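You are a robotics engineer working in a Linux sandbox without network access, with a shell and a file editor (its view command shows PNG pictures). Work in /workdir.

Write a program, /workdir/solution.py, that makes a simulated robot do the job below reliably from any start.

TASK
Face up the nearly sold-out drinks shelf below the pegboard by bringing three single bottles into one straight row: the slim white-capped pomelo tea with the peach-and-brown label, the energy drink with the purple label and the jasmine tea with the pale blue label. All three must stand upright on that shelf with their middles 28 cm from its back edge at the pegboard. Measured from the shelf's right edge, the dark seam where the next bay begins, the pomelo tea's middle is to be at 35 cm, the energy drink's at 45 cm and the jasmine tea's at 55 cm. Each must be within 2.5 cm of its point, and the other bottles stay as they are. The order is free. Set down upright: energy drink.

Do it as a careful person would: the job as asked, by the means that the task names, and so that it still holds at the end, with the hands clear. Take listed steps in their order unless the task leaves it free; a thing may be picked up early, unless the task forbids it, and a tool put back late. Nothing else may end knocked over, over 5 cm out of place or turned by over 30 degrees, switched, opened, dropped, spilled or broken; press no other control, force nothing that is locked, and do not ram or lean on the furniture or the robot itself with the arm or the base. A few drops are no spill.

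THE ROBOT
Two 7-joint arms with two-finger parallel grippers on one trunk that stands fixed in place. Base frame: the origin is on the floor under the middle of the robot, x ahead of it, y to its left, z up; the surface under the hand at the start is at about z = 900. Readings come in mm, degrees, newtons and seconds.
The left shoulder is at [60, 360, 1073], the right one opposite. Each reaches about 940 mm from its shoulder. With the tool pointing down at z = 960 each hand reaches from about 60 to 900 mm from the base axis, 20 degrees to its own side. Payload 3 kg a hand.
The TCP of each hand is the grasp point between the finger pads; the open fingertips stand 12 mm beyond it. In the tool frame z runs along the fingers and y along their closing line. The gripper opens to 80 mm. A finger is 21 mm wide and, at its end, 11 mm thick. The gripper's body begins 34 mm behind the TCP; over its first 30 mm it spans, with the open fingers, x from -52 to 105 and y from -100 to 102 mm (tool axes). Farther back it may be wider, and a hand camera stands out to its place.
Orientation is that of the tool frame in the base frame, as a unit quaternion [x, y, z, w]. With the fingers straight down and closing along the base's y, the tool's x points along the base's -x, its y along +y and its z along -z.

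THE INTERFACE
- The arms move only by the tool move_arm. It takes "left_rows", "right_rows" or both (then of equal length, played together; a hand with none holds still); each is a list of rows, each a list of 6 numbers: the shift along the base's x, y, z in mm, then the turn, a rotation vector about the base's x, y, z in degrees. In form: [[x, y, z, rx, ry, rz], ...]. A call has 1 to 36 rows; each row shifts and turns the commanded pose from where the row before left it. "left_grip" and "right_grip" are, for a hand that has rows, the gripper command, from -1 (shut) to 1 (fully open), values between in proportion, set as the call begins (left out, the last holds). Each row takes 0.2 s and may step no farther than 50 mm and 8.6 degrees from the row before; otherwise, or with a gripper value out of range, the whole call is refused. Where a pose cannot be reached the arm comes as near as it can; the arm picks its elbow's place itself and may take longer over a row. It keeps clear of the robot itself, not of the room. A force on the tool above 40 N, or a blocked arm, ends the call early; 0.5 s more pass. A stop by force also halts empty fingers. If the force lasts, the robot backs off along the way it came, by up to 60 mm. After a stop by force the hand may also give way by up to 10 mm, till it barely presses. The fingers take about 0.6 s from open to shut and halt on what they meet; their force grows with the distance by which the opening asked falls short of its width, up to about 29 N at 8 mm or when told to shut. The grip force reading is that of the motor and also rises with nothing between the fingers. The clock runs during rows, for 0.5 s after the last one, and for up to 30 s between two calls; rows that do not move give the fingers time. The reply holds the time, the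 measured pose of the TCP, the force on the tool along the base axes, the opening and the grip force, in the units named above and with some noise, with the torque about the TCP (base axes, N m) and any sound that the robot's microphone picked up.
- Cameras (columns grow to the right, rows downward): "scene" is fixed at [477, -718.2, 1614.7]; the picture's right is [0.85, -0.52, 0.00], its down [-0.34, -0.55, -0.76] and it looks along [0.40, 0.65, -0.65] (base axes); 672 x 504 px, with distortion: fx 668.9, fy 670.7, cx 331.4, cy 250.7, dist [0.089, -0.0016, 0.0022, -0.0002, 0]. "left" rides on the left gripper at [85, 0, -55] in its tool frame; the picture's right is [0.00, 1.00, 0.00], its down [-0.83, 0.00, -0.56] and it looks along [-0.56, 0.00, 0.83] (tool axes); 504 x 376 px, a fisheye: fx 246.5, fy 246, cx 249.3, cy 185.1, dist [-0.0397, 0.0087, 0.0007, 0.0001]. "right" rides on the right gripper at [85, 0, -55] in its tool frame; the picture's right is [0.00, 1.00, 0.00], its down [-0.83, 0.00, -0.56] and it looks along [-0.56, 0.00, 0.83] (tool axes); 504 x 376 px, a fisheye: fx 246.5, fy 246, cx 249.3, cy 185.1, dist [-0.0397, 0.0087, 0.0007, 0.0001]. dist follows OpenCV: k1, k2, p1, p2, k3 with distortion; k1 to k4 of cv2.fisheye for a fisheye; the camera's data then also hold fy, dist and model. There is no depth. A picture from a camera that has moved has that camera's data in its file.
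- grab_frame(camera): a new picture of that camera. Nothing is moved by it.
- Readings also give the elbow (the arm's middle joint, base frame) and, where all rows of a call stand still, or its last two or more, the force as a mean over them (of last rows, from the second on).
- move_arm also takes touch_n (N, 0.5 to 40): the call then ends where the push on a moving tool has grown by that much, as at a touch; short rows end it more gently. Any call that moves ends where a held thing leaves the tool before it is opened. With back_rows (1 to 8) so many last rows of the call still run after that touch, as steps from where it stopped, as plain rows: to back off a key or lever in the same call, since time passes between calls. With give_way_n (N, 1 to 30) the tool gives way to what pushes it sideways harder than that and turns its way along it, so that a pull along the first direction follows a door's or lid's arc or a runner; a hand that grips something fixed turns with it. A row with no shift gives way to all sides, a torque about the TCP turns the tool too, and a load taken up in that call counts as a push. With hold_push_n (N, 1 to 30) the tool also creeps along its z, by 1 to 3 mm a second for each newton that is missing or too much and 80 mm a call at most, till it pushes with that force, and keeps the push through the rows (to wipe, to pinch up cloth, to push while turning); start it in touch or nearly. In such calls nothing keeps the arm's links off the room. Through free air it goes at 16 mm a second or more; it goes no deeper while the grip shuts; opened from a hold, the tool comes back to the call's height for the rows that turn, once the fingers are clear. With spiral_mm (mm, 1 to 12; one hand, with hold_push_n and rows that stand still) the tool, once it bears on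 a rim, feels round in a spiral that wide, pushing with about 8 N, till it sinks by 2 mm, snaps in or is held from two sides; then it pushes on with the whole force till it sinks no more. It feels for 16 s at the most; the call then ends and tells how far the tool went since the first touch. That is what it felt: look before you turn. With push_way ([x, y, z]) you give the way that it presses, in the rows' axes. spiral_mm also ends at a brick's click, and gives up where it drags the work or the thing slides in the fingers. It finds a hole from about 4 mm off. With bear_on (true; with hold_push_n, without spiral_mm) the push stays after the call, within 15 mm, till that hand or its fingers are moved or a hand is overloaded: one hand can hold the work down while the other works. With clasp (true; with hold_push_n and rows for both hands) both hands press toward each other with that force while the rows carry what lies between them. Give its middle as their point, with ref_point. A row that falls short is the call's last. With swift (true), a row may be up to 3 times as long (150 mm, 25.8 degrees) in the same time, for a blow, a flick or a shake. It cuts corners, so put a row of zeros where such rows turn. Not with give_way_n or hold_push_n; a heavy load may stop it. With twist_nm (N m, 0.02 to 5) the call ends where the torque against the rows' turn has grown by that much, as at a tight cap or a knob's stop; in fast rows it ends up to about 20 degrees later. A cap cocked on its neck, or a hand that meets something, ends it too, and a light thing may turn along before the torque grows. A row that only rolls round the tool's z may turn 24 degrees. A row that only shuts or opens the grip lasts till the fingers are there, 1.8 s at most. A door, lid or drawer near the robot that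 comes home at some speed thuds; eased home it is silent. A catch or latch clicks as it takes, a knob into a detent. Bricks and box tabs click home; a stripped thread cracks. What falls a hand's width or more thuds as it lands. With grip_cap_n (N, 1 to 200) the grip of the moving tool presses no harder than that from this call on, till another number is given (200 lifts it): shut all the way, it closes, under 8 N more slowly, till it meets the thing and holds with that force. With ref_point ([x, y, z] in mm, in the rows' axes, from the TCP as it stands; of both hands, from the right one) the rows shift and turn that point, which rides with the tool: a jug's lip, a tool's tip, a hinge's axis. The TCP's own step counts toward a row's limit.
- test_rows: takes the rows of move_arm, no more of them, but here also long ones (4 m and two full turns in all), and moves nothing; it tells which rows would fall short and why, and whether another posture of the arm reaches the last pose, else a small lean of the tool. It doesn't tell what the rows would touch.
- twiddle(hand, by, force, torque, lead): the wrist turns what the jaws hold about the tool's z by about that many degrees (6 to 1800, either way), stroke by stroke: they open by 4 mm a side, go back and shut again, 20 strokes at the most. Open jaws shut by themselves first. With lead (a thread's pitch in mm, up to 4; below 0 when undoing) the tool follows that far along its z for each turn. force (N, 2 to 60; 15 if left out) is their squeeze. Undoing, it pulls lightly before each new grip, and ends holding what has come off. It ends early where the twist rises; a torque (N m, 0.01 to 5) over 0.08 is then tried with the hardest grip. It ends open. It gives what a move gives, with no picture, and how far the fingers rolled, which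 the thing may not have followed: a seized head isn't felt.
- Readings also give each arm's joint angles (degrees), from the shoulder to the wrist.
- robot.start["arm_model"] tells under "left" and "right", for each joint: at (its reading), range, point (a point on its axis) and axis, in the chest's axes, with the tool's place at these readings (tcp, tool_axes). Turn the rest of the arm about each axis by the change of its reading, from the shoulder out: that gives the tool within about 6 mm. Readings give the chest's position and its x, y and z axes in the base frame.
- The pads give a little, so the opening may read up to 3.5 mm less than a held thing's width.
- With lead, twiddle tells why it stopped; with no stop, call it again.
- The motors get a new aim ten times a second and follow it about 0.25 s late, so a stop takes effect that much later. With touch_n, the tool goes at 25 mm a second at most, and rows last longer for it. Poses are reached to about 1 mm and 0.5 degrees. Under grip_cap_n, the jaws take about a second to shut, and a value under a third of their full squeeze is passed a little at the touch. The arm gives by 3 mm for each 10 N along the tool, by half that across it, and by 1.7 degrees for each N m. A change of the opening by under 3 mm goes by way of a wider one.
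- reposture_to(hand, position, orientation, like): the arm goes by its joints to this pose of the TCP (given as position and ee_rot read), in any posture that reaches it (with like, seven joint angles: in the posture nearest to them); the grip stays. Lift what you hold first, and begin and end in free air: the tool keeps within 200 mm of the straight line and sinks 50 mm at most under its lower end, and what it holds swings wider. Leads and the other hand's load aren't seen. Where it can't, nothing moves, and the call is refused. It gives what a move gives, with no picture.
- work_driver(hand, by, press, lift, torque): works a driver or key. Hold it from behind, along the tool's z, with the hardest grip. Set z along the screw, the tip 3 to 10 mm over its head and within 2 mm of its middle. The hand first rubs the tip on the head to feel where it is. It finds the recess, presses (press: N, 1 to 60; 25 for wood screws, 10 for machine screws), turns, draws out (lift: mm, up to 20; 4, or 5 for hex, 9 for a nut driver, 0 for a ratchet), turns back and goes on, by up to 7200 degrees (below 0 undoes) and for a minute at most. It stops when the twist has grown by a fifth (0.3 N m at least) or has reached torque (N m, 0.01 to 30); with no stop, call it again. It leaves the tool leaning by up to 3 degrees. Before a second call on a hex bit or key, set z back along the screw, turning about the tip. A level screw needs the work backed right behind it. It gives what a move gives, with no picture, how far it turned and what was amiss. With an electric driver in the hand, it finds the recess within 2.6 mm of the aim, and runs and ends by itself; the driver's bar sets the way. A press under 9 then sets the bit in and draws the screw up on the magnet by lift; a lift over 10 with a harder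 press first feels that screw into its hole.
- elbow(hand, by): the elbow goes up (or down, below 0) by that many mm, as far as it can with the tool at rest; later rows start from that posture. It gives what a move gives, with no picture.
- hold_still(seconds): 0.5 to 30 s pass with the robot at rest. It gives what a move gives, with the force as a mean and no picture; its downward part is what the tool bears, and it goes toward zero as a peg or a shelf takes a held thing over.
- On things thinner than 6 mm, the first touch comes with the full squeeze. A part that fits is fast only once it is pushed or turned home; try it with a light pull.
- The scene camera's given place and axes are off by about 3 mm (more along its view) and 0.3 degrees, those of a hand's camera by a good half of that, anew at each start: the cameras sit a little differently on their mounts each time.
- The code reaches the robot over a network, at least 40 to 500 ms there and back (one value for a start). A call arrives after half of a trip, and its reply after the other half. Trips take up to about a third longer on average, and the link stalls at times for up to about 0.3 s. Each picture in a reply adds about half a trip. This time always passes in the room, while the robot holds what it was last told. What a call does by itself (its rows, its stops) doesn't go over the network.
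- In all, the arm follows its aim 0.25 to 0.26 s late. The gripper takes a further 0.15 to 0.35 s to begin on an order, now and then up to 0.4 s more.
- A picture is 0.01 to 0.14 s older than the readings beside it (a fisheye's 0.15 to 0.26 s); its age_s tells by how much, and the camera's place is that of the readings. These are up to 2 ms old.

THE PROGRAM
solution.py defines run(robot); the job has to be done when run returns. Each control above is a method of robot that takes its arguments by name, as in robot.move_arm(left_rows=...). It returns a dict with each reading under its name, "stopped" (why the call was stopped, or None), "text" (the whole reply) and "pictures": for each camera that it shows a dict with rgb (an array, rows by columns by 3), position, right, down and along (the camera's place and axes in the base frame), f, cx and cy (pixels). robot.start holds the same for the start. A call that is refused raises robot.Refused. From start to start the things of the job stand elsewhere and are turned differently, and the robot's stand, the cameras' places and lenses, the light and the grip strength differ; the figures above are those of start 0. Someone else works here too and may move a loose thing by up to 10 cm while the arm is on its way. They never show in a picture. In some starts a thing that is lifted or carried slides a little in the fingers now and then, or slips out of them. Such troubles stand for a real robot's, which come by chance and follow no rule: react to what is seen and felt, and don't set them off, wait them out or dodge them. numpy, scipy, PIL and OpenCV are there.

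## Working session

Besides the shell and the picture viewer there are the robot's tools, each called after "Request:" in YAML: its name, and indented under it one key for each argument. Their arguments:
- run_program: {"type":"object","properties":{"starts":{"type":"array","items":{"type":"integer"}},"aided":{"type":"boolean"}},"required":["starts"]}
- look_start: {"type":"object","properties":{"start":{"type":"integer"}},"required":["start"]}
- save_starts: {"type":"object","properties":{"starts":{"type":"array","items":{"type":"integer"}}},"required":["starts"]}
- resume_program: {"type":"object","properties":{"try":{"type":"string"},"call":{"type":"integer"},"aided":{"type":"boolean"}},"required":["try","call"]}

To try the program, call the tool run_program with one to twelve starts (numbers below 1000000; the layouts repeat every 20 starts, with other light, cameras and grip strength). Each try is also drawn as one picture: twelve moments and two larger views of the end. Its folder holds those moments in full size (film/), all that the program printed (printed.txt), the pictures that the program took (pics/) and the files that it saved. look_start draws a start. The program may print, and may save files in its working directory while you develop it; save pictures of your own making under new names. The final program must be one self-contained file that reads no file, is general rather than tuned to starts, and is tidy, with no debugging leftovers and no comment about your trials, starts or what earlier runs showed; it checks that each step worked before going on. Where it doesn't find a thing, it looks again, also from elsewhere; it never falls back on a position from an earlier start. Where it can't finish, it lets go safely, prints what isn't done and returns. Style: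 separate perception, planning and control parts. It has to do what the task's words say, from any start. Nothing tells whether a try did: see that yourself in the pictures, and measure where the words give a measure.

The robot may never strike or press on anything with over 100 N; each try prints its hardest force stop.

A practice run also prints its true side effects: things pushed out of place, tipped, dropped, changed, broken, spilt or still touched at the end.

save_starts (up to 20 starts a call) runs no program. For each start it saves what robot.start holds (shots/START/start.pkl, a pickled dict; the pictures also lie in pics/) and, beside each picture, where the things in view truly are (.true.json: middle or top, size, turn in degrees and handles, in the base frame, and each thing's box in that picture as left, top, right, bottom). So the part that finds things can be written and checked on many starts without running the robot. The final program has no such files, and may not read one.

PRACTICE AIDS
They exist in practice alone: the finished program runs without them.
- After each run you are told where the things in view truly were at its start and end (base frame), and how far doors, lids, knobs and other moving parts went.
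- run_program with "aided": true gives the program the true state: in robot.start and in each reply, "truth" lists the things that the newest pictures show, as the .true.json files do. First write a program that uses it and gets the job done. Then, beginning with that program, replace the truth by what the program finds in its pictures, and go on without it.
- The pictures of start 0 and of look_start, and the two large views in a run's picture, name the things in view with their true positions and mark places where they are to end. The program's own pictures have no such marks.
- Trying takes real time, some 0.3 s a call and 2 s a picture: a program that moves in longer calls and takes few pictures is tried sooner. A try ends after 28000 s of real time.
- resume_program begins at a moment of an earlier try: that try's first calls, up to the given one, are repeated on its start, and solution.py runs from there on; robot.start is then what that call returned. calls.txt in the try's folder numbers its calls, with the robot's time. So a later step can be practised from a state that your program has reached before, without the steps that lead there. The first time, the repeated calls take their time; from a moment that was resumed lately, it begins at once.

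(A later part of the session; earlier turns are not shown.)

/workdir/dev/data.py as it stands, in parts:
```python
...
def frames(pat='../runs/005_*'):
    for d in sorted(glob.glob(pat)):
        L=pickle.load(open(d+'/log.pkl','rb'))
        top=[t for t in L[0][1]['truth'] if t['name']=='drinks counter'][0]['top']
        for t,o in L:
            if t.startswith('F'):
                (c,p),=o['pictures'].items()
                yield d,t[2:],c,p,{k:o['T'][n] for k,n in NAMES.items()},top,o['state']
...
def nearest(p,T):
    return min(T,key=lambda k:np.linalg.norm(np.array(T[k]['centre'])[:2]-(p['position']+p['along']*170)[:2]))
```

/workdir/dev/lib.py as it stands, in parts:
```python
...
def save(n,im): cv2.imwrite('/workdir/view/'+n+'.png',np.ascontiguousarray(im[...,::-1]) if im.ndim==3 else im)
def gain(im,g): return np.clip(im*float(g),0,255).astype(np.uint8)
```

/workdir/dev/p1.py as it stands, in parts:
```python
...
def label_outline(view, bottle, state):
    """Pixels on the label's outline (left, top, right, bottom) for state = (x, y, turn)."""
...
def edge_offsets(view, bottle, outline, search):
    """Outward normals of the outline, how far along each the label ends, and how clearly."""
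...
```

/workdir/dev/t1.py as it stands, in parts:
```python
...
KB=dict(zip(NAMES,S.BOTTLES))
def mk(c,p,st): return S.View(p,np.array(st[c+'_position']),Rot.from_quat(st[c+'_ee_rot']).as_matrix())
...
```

```bash
cd /workdir; ls; ls dev runs; cat dev/p1.py
```

```text
dev
pics
runs
shots
solution.py
start0
view
dev:
aided1.py
all.py
data.py
k2.py
kin.py
lib.py
ov.py
p1.py
t1.py
tr.py
v1.py
v2.py
v3.py
v4.py
v5.py
v6.py

runs:
002_start4
003_start12
004_start0
005_start1
005_start10
005_start14
005_start17
005_start2
005_start4
005_start6
005_start9
"""Face up a drinks shelf: bring three bottles into one row near its front.

The hand cameras measure the shelf, the three bottles and whatever else stands there.
Each bottle is taken round its body by a level hand, carried just above the shelf, set
down by touch and looked at again. Lengths are in mm, angles in degrees, forces in N.
"""
import warnings
from dataclasses import dataclass
from itertools import product
from typing import Callable

import cv2
import numpy as np
from scipy import ndimage
from scipy.spatial.transform import Rotation

# ======================================================================================
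# The job
# ======================================================================================

SHELF_Z = 900.0         # height of the shelf in the base frame
SHELF_DEPTH = 355.0     # from the pegboard to the front edge
BAY_LENGTH = 1200.0     # from the seam to the left end
STOCK_HEIGHT = 208.0    # nothing on the shelf is taller
ROW_DEPTH = 280.0       # from the pegboard to the middles of the row
ALLOWED_ERROR = 25.0    # what the task allows
GOOD_ERROR = 12.0       # a bottle that is farther off than this is placed again


def ramp(value, zero, one):
    """Rises smoothly from 0 at `zero` to 1 at `one`."""
    return np.clip((value - zero) / (one - zero), 0.0, 1.0)


# How much a pixel looks like a label, from its white-balanced log(R/G) and log(B/G).
def peach_and_brown(red, blue):
    return (ramp(red, 0.07, 0.16) * ramp(red, 0.7, 0.55) * ramp(blue, -0.06, -0.15)
            * ramp(red + 0.4 * blue, 0.0, 0.07))


def purple(red, blue):
    return ramp(red, 0.05, 0.22) * ramp(blue, 0.05, 0.22)


def pale_blue(red, blue):
    return ramp(blue, 0.03, 0.10) * ramp(red, 0.08, 0.03) * ramp(red, -0.3, -0.2)


@dataclass(frozen=True)
class Section:
    """A level cut through a bottle: a circle (power 2) or a rounded square (more)."""
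    height: float
    half_width: float
    power: float

    def points(self, middle, turn, bearings):
        """Where the surface lies at these bearings from the axis."""
        local, world = np.radians(bearings - turn), np.radians(bearings)
        norm = np.abs(np.cos(local)) ** self.power + np.abs(np.sin(local)) ** self.power
        radius = self.half_width / norm ** (1 / self.power)
        return np.stack([middle[0] + radius * np.cos(world), middle[1] + radius * np.sin(world),
                         np.full_like(radius, SHELF_Z + self.height)], -1)

    def half_span(self, turn):
        """Half the width between two jaws that are turned against the faces by `turn`."""
        dual, turn = self.power / (self.power - 1), np.radians(turn)
        norm = np.abs(np.cos(turn)) ** dual + np.abs(np.sin(turn)) ** dual
        return self.half_width * norm ** (1 / dual)


@dataclass(frozen=True)
class Bottle:
    name: str
    slot: float             # from the seam to its place in the row
    label: Callable
    foot: Section           # lower end of the label
    body: Section           # the straight part, up to this height
    rim: Section            # upper end of the label
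    grip_height: float      # above the centre of mass, below any loose cup

    @property
    def radius(self):
        return self.body.half_span(45.0)


# In the order of the work: each bottle reaches its place past no other.
BOTTLES = (
    Bottle("pomelo tea", 350.0, peach_and_brown,
           Section(6, 27.5, 3.0), Section(100, 29.5, 3.0), Section(107, 29.5, 3.0), 95.0),
    Bottle("energy drink", 450.0, purple,
           Section(4, 30.0, 3.5), Section(90, 32.0, 3.5), Section(117, 31.5, 2.2), 92.0),
    Bottle("jasmine tea", 550.0, pale_blue,
           Section(8, 27.0, 2.0), Section(145, 30.5, 2.0), Section(158, 28.5, 2.0), 105.0),
)


def heading(yaw):
    """The level unit vector for each yaw."""
    yaw = np.radians(yaw)
    return np.stack([np.cos(yaw), np.sin(yaw)], -1)


def at_height(xy, z):
    return np.concatenate([xy, np.broadcast_to(z, xy.shape[:-1])[..., None]], -1)


def mesh(first, second):
    return np.stack(np.meshgrid(first, second, indexing="ij"), -1)


# ======================================================================================
# Perception
# ======================================================================================

# Boxes in the tool frame (x, y, z ranges) that hide the room from the hand's own camera.
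OWN_HAND = (((-15, 15), (35, 56), (-14, 16)), ((-15, 15), (-56, -35), (-14, 16)),
            ((-15, 15), (38, 70), (-40, -8)), ((-15, 15), (-70, -38), (-40, -8)),
            ((-30, 24), (-110, 110), (-60, -32)))


class View:
    """One picture of a hand's fisheye camera, white-balanced on the grey furniture."""

    LENS_LIMIT = 1.0    # radians from the optical axis

    def __init__(self, picture, tcp, tool_axes):
        self.position = np.asarray(picture["position"], float)
        self.axes = np.array([picture[key] for key in ("right", "down", "along")], float)
        self.focal = np.array([picture["f"], picture["fy"]])
        self.centre = np.array([picture["cx"], picture["cy"]])
        self.dist = np.asarray(picture["dist"], float)
        rgb = cv2.GaussianBlur(picture["rgb"].astype(np.float32), (0, 0), 0.7)
        self.open = self._open_pixels(rgb.shape[:2], tcp, tool_axes)
        logs = np.log(rgb / self._white(rgb) + 0.04)
        self.red = logs[..., 0] - logs[..., 1]
        self.blue = logs[..., 2] - logs[..., 1]
        self.light = logs.mean(-1)
        # The left wall casts some red on the shelf, so more red than blue passes as grey.
        self.grey = (self.red > -0.07) & (self.red < 0.13) & (np.abs(self.blue) < 0.07)
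        self.labels = {b: b.label(self.red, self.blue).astype(np.float32) for b in BOTTLES}

    def _open_pixels(self, shape, tcp, tool_axes):
        """Pixels inside the lens circle that the gripper does not cover."""
        mask = np.zeros(shape, np.uint8)
        radius = self.focal[0] * self._distort(self.LENS_LIMIT)
        cv2.circle(mask, tuple(int(c) for c in self.centre), int(radius), 1, -1)
        for xs, (y0, y1), zs in OWN_HAND:
            cuts = np.linspace(y0, y1, int(y1 - y0) // 15 + 1)
            for ys in zip(cuts, cuts[1:]):
                corners = np.array(list(product(xs, ys, zs))) @ tool_axes.T + tcp
                hull = cv2.convexHull(np.rint(self.project(corners)).astype(np.int32))
                cv2.fillConvexPoly(mask, hull, 0)
        return mask.astype(np.float32)

    def _white(self, rgb):
        pixels = rgb[(self.open > 0) & (rgb.min(-1) > 25)]
        tint = np.log(pixels[:, ::2] / pixels[:, 1:2])
        off_grey = np.linalg.norm(tint - np.median(tint, 0), axis=1)
        return np.median(pixels[off_grey <= max(0.06, np.percentile(off_grey, 20))], 0)

    def _distort(self, angle):
        return angle * (1 + sum(k * angle ** (2 * i + 2) for i, k in enumerate(self.dist[:4])))

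    def project(self, points):
        local = (points - self.position) @ self.axes.T
        across = np.hypot(local[..., 0], local[..., 1]) + 1e-9
        angle = np.minimum(np.arctan2(across, local[..., 2]), 1.6)
        return local[..., :2] * (self._distort(angle) / across)[..., None] * self.focal + self.centre

    def read(self, image, pixels):
        """The image's values at these pixels; NaN where the room is not in sight."""
        where = np.moveaxis(pixels[..., ::-1], -1, 0)
        values = ndimage.map_coordinates(np.asarray(image, np.float32), where, order=1)
        return np.where(ndimage.map_coordinates(self.open, where, order=0) > 0, values, np.nan)

    def sample(self, image, points):
        return self.read(image, self.project(points))


def quietly(statistic, values, axis):
    """A NaN-skipping statistic that gives NaN for an empty slice without a warning."""
    with warnings.catch_warnings():
        warnings.simplefilter("ignore", RuntimeWarning)
        return statistic(values, axis=axis)


@dataclass(frozen=True)
class Shelf:
    """Shelf coordinates: `depth` from the pegboard, `along` leftward from the seam."""
    corner: np.ndarray
    yaw: float              # of the direction toward the pegboard

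    @property
    def axes(self):
        return heading(np.array([self.yaw + 180, self.yaw + 90]))

    def to_base(self, depth_along):
        return self.corner + np.asarray(depth_along) @ self.axes

    def from_base(self, xy):
        return (xy - self.corner) @ self.axes.T

    def goal(self, bottle):
        return self.to_base([ROW_DEPTH, bottle.slot])


def shelf_brightness(views, xy, reach):
    """Brightness of the grey surface at shelf height, from the views within reach of it."""
    layers = []
    for view in views:
        pixels = view.project(at_height(xy, SHELF_Z))
        usable = view.read(view.grey, pixels) > 0.5
        usable &= np.linalg.norm(xy - view.position[:2], axis=-1) < reach
        layers.append(np.where(usable, view.read(view.light, pixels), np.nan))
    return quietly(np.nanmean, layers, 0)


def line_profile(brightness, least):
    """The median of each row that has at least so many readings."""
    enough = np.isfinite(brightness).sum(1) >= least
    return np.where(enough, quietly(np.nanmedian, brightness, 1), np.nan)


def find_back_edge(views):
    """The farthest dark line across the shelf's plane, as (x at y = 0, yaw), or None."""
    step, xs, ys = 2.0, np.arange(500.0, 1400.0, 2.0), np.arange(-700.0, 700.0, 7.0)
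    brightness = shelf_brightness(views, mesh(xs, ys), 700.0)
    columns, best = np.arange(len(ys)), None
    for yaw in np.arange(-15.0, 15.1, 0.25):
        shift = np.rint(-ys * np.tan(np.radians(yaw)) / step).astype(int)
        rows = np.clip(np.arange(len(xs))[:, None] + shift, 0, len(xs) - 1)
        profile = ndimage.uniform_filter1d(
            np.nan_to_num(line_profile(brightness[rows, columns], 40), nan=-9.0), 3)
        in_front = np.minimum(np.roll(profile, 14), np.roll(profile, 40))
        behind = np.maximum(np.roll(profile, -10), np.roll(profile, -18))
        dark = np.where(behind > profile + 0.05, in_front - profile, 0.0) * (profile > -2)
        lines = np.flatnonzero(dark > 0.2)
        if len(lines):
            last = lines[lines > lines[-1] - 15]
            i = last[np.argmax(dark[last])]
            rank = (xs[i] / 200 + dark[i]) if best is None or abs(xs[i] - best[1]) > 100 else None
            if best is None or (rank > best[1] / 200 + best[0] if rank else dark[i] > best[0]):
                best = (dark[i], xs[i], yaw)
    return best and best[1:]


def find_shelf(views):
    """The corner where the seam meets the pegboard, and the shelf's yaw; None if unseen."""
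    edge = find_back_edge(views)
    if edge is None:
        return None
    frame = Shelf(np.array([edge[0], 0.0]), edge[1])
    along = np.arange(-1100.0, 0.0, 1.0)
    strip = mesh(np.arange(SHELF_DEPTH - 95, SHELF_DEPTH - 15, 2.0), along)
    profile = line_profile(shelf_brightness(views, frame.to_base(strip), 500.0).T, 15)
    beside = np.min([np.roll(profile, k) for k in (-30, -14, 14, 30)], 0)
    dark = np.nan_to_num(beside - profile) * (beside > -0.4)
    if dark.max() < 0.2:
        return None
    return Shelf(frame.to_base([0.0, along[np.argmax(dark)]]), frame.yaw)


@dataclass(frozen=True)
class Sighting:
    """A bottle seen standing upright."""
    xy: np.ndarray
    turn: float             # of its faces, modulo 90
    support: float          # the share of its outline that the pictures bear out


def label_scores(view, bottle, places):
    """How well the view shows the label, and only the label, of a bottle at each place."""
    low, high, radius = bottle.foot.height, bottle.rim.height, bottle.body.half_width
    inside = [(radius * np.cos(a), radius * np.sin(a), z) for a in (-0.9, -0.4, 0.0, 0.4, 0.9)
              for z in np.linspace(low + 8, high - 8, 6)]
    outside = [(0.0, side * (radius + 14), z) for side in (-1, 1) for z in (0.3 * high, 0.7 * high)]
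    outside += [(reach, side, z) for side in (-12, 0, 12)
                for reach, z in ((radius + 12, 0.0), (radius - 4, high + 14))]
    offsets = np.array(inside + outside)
    toward = view.position[:2] - places
    toward /= np.linalg.norm(toward, axis=-1, keepdims=True) + 1e-9
    across = toward[:, ::-1] * [-1, 1]
    xy = places[:, None] + offsets[:, :1] * toward[:, None] + offsets[:, 1:2] * across[:, None]
    values = np.nan_to_num(view.sample(view.labels[bottle], at_height(xy, SHELF_Z + offsets[:, 2])))
    return values[:, :len(inside)].mean(1) - values[:, len(inside):].mean(1)


def label_outline(view, bottle, state):
    """Pixels on the label's outline (left, top, right, bottom) for state = (x, y, turn)."""
    middle, turn = state[:2], state[2]
    toward = view.position[:2] - middle
    facing = np.degrees(np.arctan2(toward[1], toward[0]))
    ring = bottle.body.points(middle, turn, facing + np.arange(-130.0, 130.0, 2.0))[:, :2]
    rays = ring - view.position[:2]
    bearing = (rays @ [toward[1], -toward[0]]) / (rays @ -toward)
    heights = SHELF_Z + np.linspace(bottle.foot.height + 16, bottle.body.height, 12)
    left, right = (np.tile(ring[pick(bearing)], (12, 1)) for pick in (np.argmax, np.argmin))
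    arc = facing + np.linspace(-50.0, 50.0, 12)
    return view.project(np.stack([at_height(left, heights), bottle.rim.points(middle, turn, arc),
                                  at_height(right, heights[::-1]),
                                  bottle.foot.points(middle, turn, arc[::-1])]))


def edge_offsets(view, bottle, outline, search):
    """Outward normals of the outline, how far along each the label ends, and how clearly."""
    tangent = np.gradient(outline, axis=1)
    normal = tangent[..., ::-1] * [1, -1] / np.linalg.norm(tangent, axis=-1, keepdims=True)
    normal *= np.sign(((outline - outline.mean((0, 1))) * normal).sum())
    steps = np.arange(-search - 2.5, search + 2.51, 0.5)
    profile = view.read(view.labels[bottle], outline[..., None, :] + steps[:, None] * normal[..., None, :])
    kernel = np.array([1, 1, 2, 2, 1, 0, -1, -2, -2, -1, -1]) / 7
    drop = np.lib.stride_tricks.sliding_window_view(profile, len(kernel), -1) @ kernel
    steps = steps[5:-5]
    in_sight = np.isfinite(drop[..., len(steps) // 2])
    drop = np.nan_to_num(drop)
    best = np.argmax(drop * (1 - 0.4 * np.abs(steps) / search), -1)[..., None]
    clarity = np.take_along_axis(drop, best, -1)
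    weights = np.maximum(drop - 0.6 * clarity, 0) * (np.abs(steps - steps[best]) <= 2) + 1e-9
    offset = (weights * steps).sum(-1) / weights.sum(-1)
    return normal, offset, ramp(clarity[..., 0], 0.15, 0.4), in_sight


def fit_outline(views, bottle, xy, turn):
    """Moves the bottle's outline onto the label's edges in all the views."""
    state, swell = np.array([*xy, turn]), 0.0       # blur makes a label swell by `swell` px
    nudges = np.diag([1.0, 1.0, 4.0])
    for search in (10.0, 8.0, 6.0, 4.0, 3.0, 3.0):
        rows, misses, weights, seen = [], [], [], []
        for view in views:
            outline = label_outline(view, bottle, state)
            normal, offset, clarity, in_sight = edge_offsets(view, bottle, outline, search)
            slopes = [((label_outline(view, bottle, state + n) - outline) * normal).sum(-1) for n in nudges]
            rows.append(np.stack(slopes + [np.ones_like(offset)], -1).reshape(-1, 4))
            misses.append(offset.ravel() - swell)
            weights.append(clarity.ravel())
            seen.append(in_sight.ravel())
        rows, misses, weights, seen = map(np.concatenate, (rows, misses, weights, seen))
        weights = weights / (1 + (3 * misses / search) ** 2)
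        damping = np.diag([0.05, 0.05, 0.3, 4.0])
        change = np.linalg.solve(rows.T * weights @ rows + damping,
                                 rows.T * weights @ misses - damping[3] * swell)
        state, swell = state + change[:3] @ nudges, swell + change[3]
    return Sighting(state[:2], state[2] % 90, weights.sum() / max(seen.sum(), 0.6 * len(seen)))


def find_bottle(views, shelf, bottle, near=None):
    """The bottle standing upright on the shelf (within a hand of `near`), or None."""
    if near is None:
        places = shelf.to_base(mesh(np.arange(24.0, SHELF_DEPTH, 8.0), np.arange(0.0, BAY_LENGTH, 8.0)))
    else:
        places = near + mesh(*[np.arange(-128.0, 129.0, 4.0)] * 2)
    places = places.reshape(-1, 2)
    scores = np.array([label_scores(view, bottle, places) for view in views])
    best = np.argmax((np.maximum(scores, 0) ** 2).sum(0))
    clear = [view for view, score in zip(views, scores[:, best])
             if score > max(0.35, 0.7 * scores[:, best].max())]
    if not clear:
        return None
    turns = (0.0, 30.0, 60.0) if bottle.body.power > 2 else (0.0,)
    sighting = max((fit_outline(clear, bottle, places[best], t) for t in turns), key=lambda s: s.support)
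    return sighting if sighting.support > 0.45 else None


class Stock:
    """A map of what stands on the shelf, other than the bottles that were sighted."""

    CELL = 3.0
    ORIGIN = np.array([0.0, -150.0])    # in shelf coordinates
    SIZE = np.array([SHELF_DEPTH + 250, BAY_LENGTH + 300])

    def __init__(self, views, shelf, sightings):
        self.shelf = shelf
        cells = self.ORIGIN + mesh(*(np.arange(0.0, size, self.CELL) for size in self.SIZE))
        xy = shelf.to_base(cells)
        bare, covered = np.zeros((2, *xy.shape[:2]), bool)
        for view in views:
            plain = cv2.morphologyEx((view.grey & (view.light > -0.55)).astype(np.uint8),
                                     cv2.MORPH_OPEN, np.ones((4, 4), np.uint8))
            values = view.sample(plain, at_height(xy, SHELF_Z + 5))
            telling = np.isfinite(values)
            for bottle, sighting in sightings.items():
                telling &= ~self._behind(view, xy, sighting.xy, bottle.radius + 8)
            bare |= telling & (values > 0.5)
            covered |= telling & (values <= 0.5)
        taken = covered & ~bare & (cells[..., 0] > 20) & (cells[..., 0] < SHELF_DEPTH - 10)
        self.taken = ndimage.binary_opening(taken, np.ones((4, 4)))
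        self.room = np.full(taken.shape, 999.0)
        if self.taken.any():
            self.room = ndimage.distance_transform_edt(~self.taken) * self.CELL - self.CELL

    @staticmethod
    def _behind(view, xy, middle, radius):
        """Which spots on the shelf a bottle hides from the view."""
        ray = view.position[:2] - xy
        below_top = min(1.0, STOCK_HEIGHT / (view.position[2] - SHELF_Z))
        share = np.clip(((middle - xy) * ray).sum(-1) / ((ray * ray).sum(-1) + 1e-9), 0, below_top)
        return np.linalg.norm(xy + share[..., None] * ray - middle, axis=-1) < radius

    def distance(self, xy):
        """From each spot to the nearest stock."""
        index = np.rint((self.shelf.from_base(xy) - self.ORIGIN) / self.CELL).astype(int)
        index = np.clip(index, 0, np.array(self.room.shape) - 1)
        return self.room[index[..., 0], index[..., 1]]
```

```bash
cd /workdir/dev; cat lib.py; echo ------; cat kin.py; echo ------; cat data.py; echo ------; cat t1.py; echo ------; cat aided1.py
```

```text
import pickle,json,numpy as np,cv2
from scipy.spatial.transform import Rotation as Rot
def load(i): return pickle.load(open(f'/workdir/shots/{i}/start.pkl','rb'))
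def truth(i):
    T={}
    for c in ['scene','left','right']:
        for t in json.load(open(f'/workdir/shots/{i}/pics/000_{c}.true.json'))['things']:
            T.setdefault(t['name'],t)
    return T
def project(p,P):
    P=np.asarray(P,float); d=P-np.asarray(p['position'])
    x=d@np.asarray(p['right']);y=d@np.asarray(p['down']);z=d@np.asarray(p['along'])
    k=np.asarray(p['dist'])
    if p['model']=='fisheye':
        r=np.hypot(x,y)+1e-9; th=np.arctan2(r,z); t2=th*th
        s=th*(1+t2*(k[0]+t2*(k[1]+t2*(k[2]+t2*k[3]))))/r
        u,v=x*s,y*s; ok=th<1.25
    else:
        zz=np.maximum(z,1e-3);a,b=x/zz,y/zz;r2=a*a+b*b
        s=1+r2*(k[0]+r2*(k[1]+r2*k[4]))
        u=a*s+2*k[2]*a*b+k[3]*(r2+2*a*a);v=b*s+k[2]*(r2+2*b*b)+2*k[3]*a*b; ok=(z>1)&(r2<1.5)
    return np.stack([p['f']*u+p['cx'],p['fy']*v+p['cy']],-1),ok
def sample(p,P):
    uv,ok=project(p,P); uv=np.where(ok[...,None],uv,-10).astype(np.float32)
    return cv2.remap(p['rgb'],uv[...,0],uv[...,1],cv2.INTER_CUBIC)
def ortho(p,x0,x1,y0,y1,z=900,s=1.):
    X,Y=np.meshgrid(np.arange(x1,x0,-s),np.arange(y1,y0,-s),indexing='ij')
    return sample(p,np.stack([X,Y,np.full_like(X,z)],-1))
def save(n,im): cv2.imwrite('/workdir/view/'+n+'.png',np.ascontiguousarray(im[...,::-1]) if im.ndim==3 else im)
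def gain(im,g): return np.clip(im*float(g),0,255).astype(np.uint8)
------
from lib import *
class Arm:
    def __init__(s,m,chest=(0,0,1073.)):
        s.at=np.array(m['at']);s.rng=np.array(m['range']);s.pt=np.array(m['point'])+chest
        s.ax=np.array(m['axis']);s.ax/=np.linalg.norm(s.ax,axis=1)[:,None]
        s.tcp=np.array(m['tcp'])+chest;s.R=Rot.from_matrix(np.array(m['tool_axes']).T).as_matrix()
        s.K=[np.cross(np.eye(3),a) for a in s.ax]
    def fk(s,q):
        R=np.eye(3);t=np.zeros(3);P=[];A=[]
        for i,a in enumerate(np.radians(q-s.at)):
            P.append(R@s.pt[i]+t);A.append(R@s.ax[i])
            K=s.K[i];r=np.eye(3)+np.sin(a)*K+(1-np.cos(a))*K@K
            t=t+R@(s.pt[i]-r@s.pt[i]);R=R@r
        return R@s.tcp+t,R@s.R,np.array(P),np.array(A)
    def ik(s,p,R,q,n=60):
        q=np.array(q,float)
        for _ in range(n):
            t,Rt,P,A=s.fk(q)
            e=np.r_[(p-t)/300,Rot.from_matrix(R@Rt.T).as_rotvec()]
            if np.abs(e).max()<1e-3: return q
            J=np.vstack([np.cross(A,t-P).T/300,A.T])
            d=J.T@np.linalg.solve(J@J.T+1e-3*np.eye(6),e)
            d*=min(1,.4/np.abs(d).max())
            q=np.clip(q+np.degrees(d),s.rng[:,0],s.rng[:,1])
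        return None
def level(yaw,tilt,up=True):
    z=np.array([np.cos(np.radians(yaw))*np.cos(np.radians(tilt)),np.sin(np.radians(yaw))*np.cos(np.radians(tilt)),-np.sin(np.radians(tilt))])
    l=np.array([-np.sin(np.radians(yaw)),np.cos(np.radians(yaw)),0])
    y=-l if up else l
    return np.stack([np.cross(y,z),y,z],1)
if __name__=='__main__':
    np.set_printoptions(precision=0,suppress=True,linewidth=200)
    m=load(0)['arm_model'];rs=np.random.RandomState(0)
    for h,p,yaw in [('right',(825,-71,990),0),('right',(825,-71,990),20),('right',(670,-210,1000),0),('right',(670,-210,1000),20),('right',(837,-349,990),-30),('right',(670,-310,1000),20),('left',(820,206,1000),30),('left',(670,-110,1000),-25)]:
        a=Arm(m[h]);R=level(yaw,0);S=[]
        for k in range(150):
            q=a.ik(np.array(p,float),R,rs.uniform(a.rng[:,0],a.rng[:,1]))
            if q is None: continue
            _,_,P,A=a.fk(q);mg=np.minimum(q-a.rng[:,0],a.rng[:,1]-q).min()
            if P[3][2]>1050 and P[4][2]>990 and abs(q[0])<100 and abs(q[2])<120: S.append((P[3][1],q,P[3],P[4],mg))
        print(h,p,yaw,len(S))
        S.sort(key=lambda x:x[0])
        for x in S[::max(1,len(S)//8)]: print('   ',x[1],'elbow',x[2],'wrist',x[3],'margin %.0f'%x[4])
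------
from lib import *
import glob,os
NAMES={'pomelo':'pomelo tea bottle','energy':'energy drink bottle','jasmine':'jasmine tea bottle'}
def frames(pat='../runs/005_*'):
    for d in sorted(glob.glob(pat)):
        L=pickle.load(open(d+'/log.pkl','rb'))
        top=[t for t in L[0][1]['truth'] if t['name']=='drinks counter'][0]['top']
        for t,o in L:
            if t.startswith('F'):
                (c,p),=o['pictures'].items()
                yield d,t[2:],c,p,{k:o['T'][n] for k,n in NAMES.items()},top,o['state']
def board(p,c,S,Z):
    d=np.array(c[:2])-p['position'][:2];d/=np.linalg.norm(d);r=np.array([d[1],-d[0]])
    ZZ,SS=np.meshgrid(Z,S,indexing='ij')
    return sample(p,np.stack([c[0]+SS*r[0],c[1]+SS*r[1],900+ZZ],-1))
def wrap(p,c,r,Z):
    d=p['position'][:2]-np.array(c[:2]);a0=np.arctan2(d[1],d[0])
    ZZ,A=np.meshgrid(Z,a0+np.radians(np.arange(-70,70,1.)),indexing='ij')
    return sample(p,np.stack([c[0]+r*np.cos(A),c[1]+r*np.sin(A),900+ZZ],-1))
def nearest(p,T):
    return min(T,key=lambda k:np.linalg.norm(np.array(T[k]['centre'])[:2]-(p['position']+p['along']*170)[:2]))
------
from data import *
import p1 as S,time,collections
np.set_printoptions(precision=1,suppress=True,linewidth=200)
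KB=dict(zip(NAMES,S.BOTTLES))
def mk(c,p,st): return S.View(p,np.array(st[c+'_position']),Rot.from_quat(st[c+'_ee_rot']).as_matrix())
def tshelf(top): return S.Shelf(np.array([round((top[0]-568)/50)*50+950.,top[1]-600]),0.)
if __name__=='__main__':
    runs=collections.defaultdict(list)
    for d,t,c,p,T,top,st in frames():
        if c!='scene': runs[d].append((t,mk(c,p,st),T,top,p))
    E=collections.defaultdict(list)
    for d,F in runs.items():
        top=F[0][3];ts=tshelf(top);t0=time.time()
        V=[f[1] for f in F[:3]];sh=S.find_shelf(V);t1=time.time()
        line=f"{d[-4:]} shelf {sh.corner-ts.corner} {sh.yaw} {t1-t0:.1f}s"
        for V,T in((V,F[2][2]),([f[1] for f in F if f[0]=='final'],F[-1][2])):
          for k,b in KB.items():
            s=S.find_bottle(V,sh,b);line+=f" | {s.xy-T[k]['centre'][:2]} {s.support:.2f}" if s else ' | none'
        print(line,f'{time.time()-t1:.1f}s')
        for t,v,T,top,p in F:
            if t in('over','pre','near','out'):
                k=nearest(p,T);c=np.array(T[k]['centre'][:2]);s=S.find_bottle([v],sh,KB[k],c+[7,-5])
                u=c-v.position[:2];u/=np.linalg.norm(u)
                if s is None: print('  miss',t,k);continue
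                e=s.xy-c;E[k,t].append([e@u,e@[-u[1],u[0]],(s.turn-T[k]['yaw']+45)%90-45,s.support*100])
    for k,v in sorted(E.items()): v=np.array(v);print(k,'mean',v.mean(0),'min',v.min(0),'max',v.max(0))
------
import numpy as np, pickle
from scipy.spatial.transform import Rotation as Rot
LOG=[]
def level(yaw,tilt=0):
    yaw,tilt=np.radians([yaw,tilt])
    z=np.array([np.cos(yaw)*np.cos(tilt),np.sin(yaw)*np.cos(tilt),-np.sin(tilt)])
    y=np.array([np.sin(yaw),-np.cos(yaw),0])
    return Rot.from_matrix(np.stack([np.cross(y,z),y,z],1))
class C:
    def __init__(s,r): s.r=r;s.last=r.start;s.T={};s.note(r.start,'start')
    def note(s,o,tag,h=None):
        if 'left_position' in o: s.last=o
        LOG.append((tag,o))
        tr=o.get('truth')
        if tr:
            for t in (tr['things'] if isinstance(tr,dict) else tr):
                if 'centre' in t: s.T[t['name']]=t
        if h: print(tag,'t',o['time_s'],o['stopped'],list(o.get('pictures',{})),*[o[h+'_'+k] for k in('position','wrist_force','ft_torque','finger_gap','finger_force','joint angles','elbow')])
        return o
    def rows(s,h,p,R,step,turn):
        p0=np.array(s.last[h+'_position']);R0=Rot.from_quat(s.last[h+'_ee_rot'])
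        d=np.array(p)-p0;w=(R*R0.inv()).as_rotvec(degrees=True)
        n=int(max(np.linalg.norm(d)/step,np.linalg.norm(w)/turn))+1
        return [(np.r_[d,w]/n).tolist()]*n
    def go(s,tag,h,p,R,step=30,turn=6,**k):
        return s.note(s.r.move_arm(**{h+'_rows':s.rows(h,p,R,step,turn)},**k),tag,h)
    def grip(s,tag,h,g):
        return s.note(s.r.move_arm(**{h+'_rows':[[0]*6]*6,h+'_grip':g}),tag,h)
def run(robot):
    c=C(robot)
    def look(tag,*cams):
        for k in cams:
            o=c.note(robot.grab_frame(camera=k),'F '+tag)
            o['state']={a:b for a,b in c.last.items() if a not in('pictures','text','truth','arm_model')}
            o['T']=dict(c.T)
    def show(n): print('    truth',c.T[n]['centre'],c.T[n]['yaw'],c.T[n]['tilt'])
    try:
        down=Rot.from_quat([0,1,0,0])
        ready={'right':((540,-380,1190),-20,[0,-25,0,148,-105,25,-55]),'left':((540,250,1190),15,[10,-25,10,148,-105,25,-55])}
        for h,y in(('right',-320),('left',220)):
            o=c.go('up',h,(450,y,1250),down)
            p,yaw,q=ready[h]
            o=c.note(robot.reposture_to(hand=h,position=list(p),orientation=level(yaw,20).as_quat().tolist(),like=q),'repo',h)
            look('survey',h)
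        c.go('s2','right',(540,-130,1190),level(0,20));look('survey2','right')
        top=[t for t in robot.start['truth'] if t['name']=='drinks counter'][0]['top']
        for name,h,yaw,yaw2,gy in(('pomelo tea bottle','right',-30,-20,350),('energy drink bottle','right',-15,-20,450),('jasmine tea bottle','left',35,-15,550)):
            R=level(yaw);u=R.apply([0,0,1])
            def at(): b=np.array(c.T[name]['centre']);b[2]=997;show(name);return b
            for attempt in range(2):
                b=at()
                c.go('over',h,b-150*u+[0,0,140],R);look('over',h);b=at()
                c.go('pre',h,b-130*u,R);look('pre',h);b=at()
                c.go('near',h,b-70*u,R,15);look('near',h);b2=at()
                if np.linalg.norm(b2-b)>3: b=b2;c.go('near',h,b-70*u,R,15)
                c.go('in',h,b-5*u,R,12)
                c.grip('shut',h,-1);look('shut',h);show(name)
                g=np.array([top[0]+102,top[1]-600+gy,997.]);R2=level(yaw2);u2=R2.apply([0,0,1])
                lost=False
                for tag,p,r,st in(('lift',b-5*u+[0,0,20],R,5),('back',np.array([g[0],b[1],1017])-5*u,R,15),('side',g-5*u2+[0,0,20],R2,15)):
                    o=c.go(tag,h,p,r,st,3)
                    if o['stopped'] or o[h+'_finger_gap']<50 or o[h+'_wrist_force'][2]>-2.5:
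                        print(o['text']);look('lost',h,'scene');show(name)
                        c.note(robot.hold_still(seconds=1),'weigh',h);look('lost2',h);show(name);lost=True;break
                    if tag!='back': look(tag,h);show(name)
                if not lost:
                    o=c.go('down',h,g-5*u2-[0,0,5],R2,3,touch_n=3)
                c.grip('open',h,1)
                p=np.array(c.last[h+'_position']);r=Rot.from_quat(c.last[h+'_ee_rot']);u2=r.apply([0,0,1])
                c.go('out',h,p-80*u2,r,15);look('out',h);show(name)
                c.go('rise',h,p-80*u2+[0,0,150],r)
                if not lost or c.T[name]['tilt']>5: break
            if gy>350: c.go('ready',h,ready[h][0],level(ready[h][1],20))
        c.go('s3','right',(510,-200,1200),level(-5,20));look('final','right','left','scene')
    finally:
        pickle.dump(LOG,open('log.pkl','wb'))
```

```bash
cd /workdir/dev; cat > c1.py <<'E'
from t1 import *
F=[f for f in frames() if f[2]!='scene' and f[1] in('pre','near')]
tiles=[]
for k in KB:
  row=[]
  for d,t,c,p,T,top,st in F:
    if nearest(p,T)!=k or not d.endswith(('start1','start9')): continue
    v=mk(c,p,st);b=KB[k];tr=np.array([*T[k]['centre'][:2],T[k]['yaw']])
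    o=S.label_outline(v,b,tr);n,off,cl,seen=S.edge_offsets(v,b,o,8.)
    cx,cy=o.mean((0,1));w=90;h=120;Z=2.2
    x0,y0=cx-w,cy-h
    M=np.array([[Z,0,-x0*Z],[0,Z,-y0*Z]])
    im=cv2.warpAffine(gain(p['rgb'],1.3),M,(int(2*w*Z),int(2*h*Z)),flags=cv2.INTER_CUBIC)
    for q,nn,of,c_ in zip(o.reshape(-1,2),n.reshape(-1,2),off.ravel(),cl.ravel()):
        a=(q-[x0,y0])*Z;e=(q+nn*of-[x0,y0])*Z
        cv2.circle(im,tuple(int(x) for x in a),2,(255,0,0),-1)
        if c_>0.2: cv2.circle(im,tuple(int(x) for x in e),2,(0,255,0),-1)
    row.append(im)
  tiles.append(np.hstack(row[:4]))
save('a',np.vstack(tiles))
E
python3 c1.py
```

```text
(no output)
```

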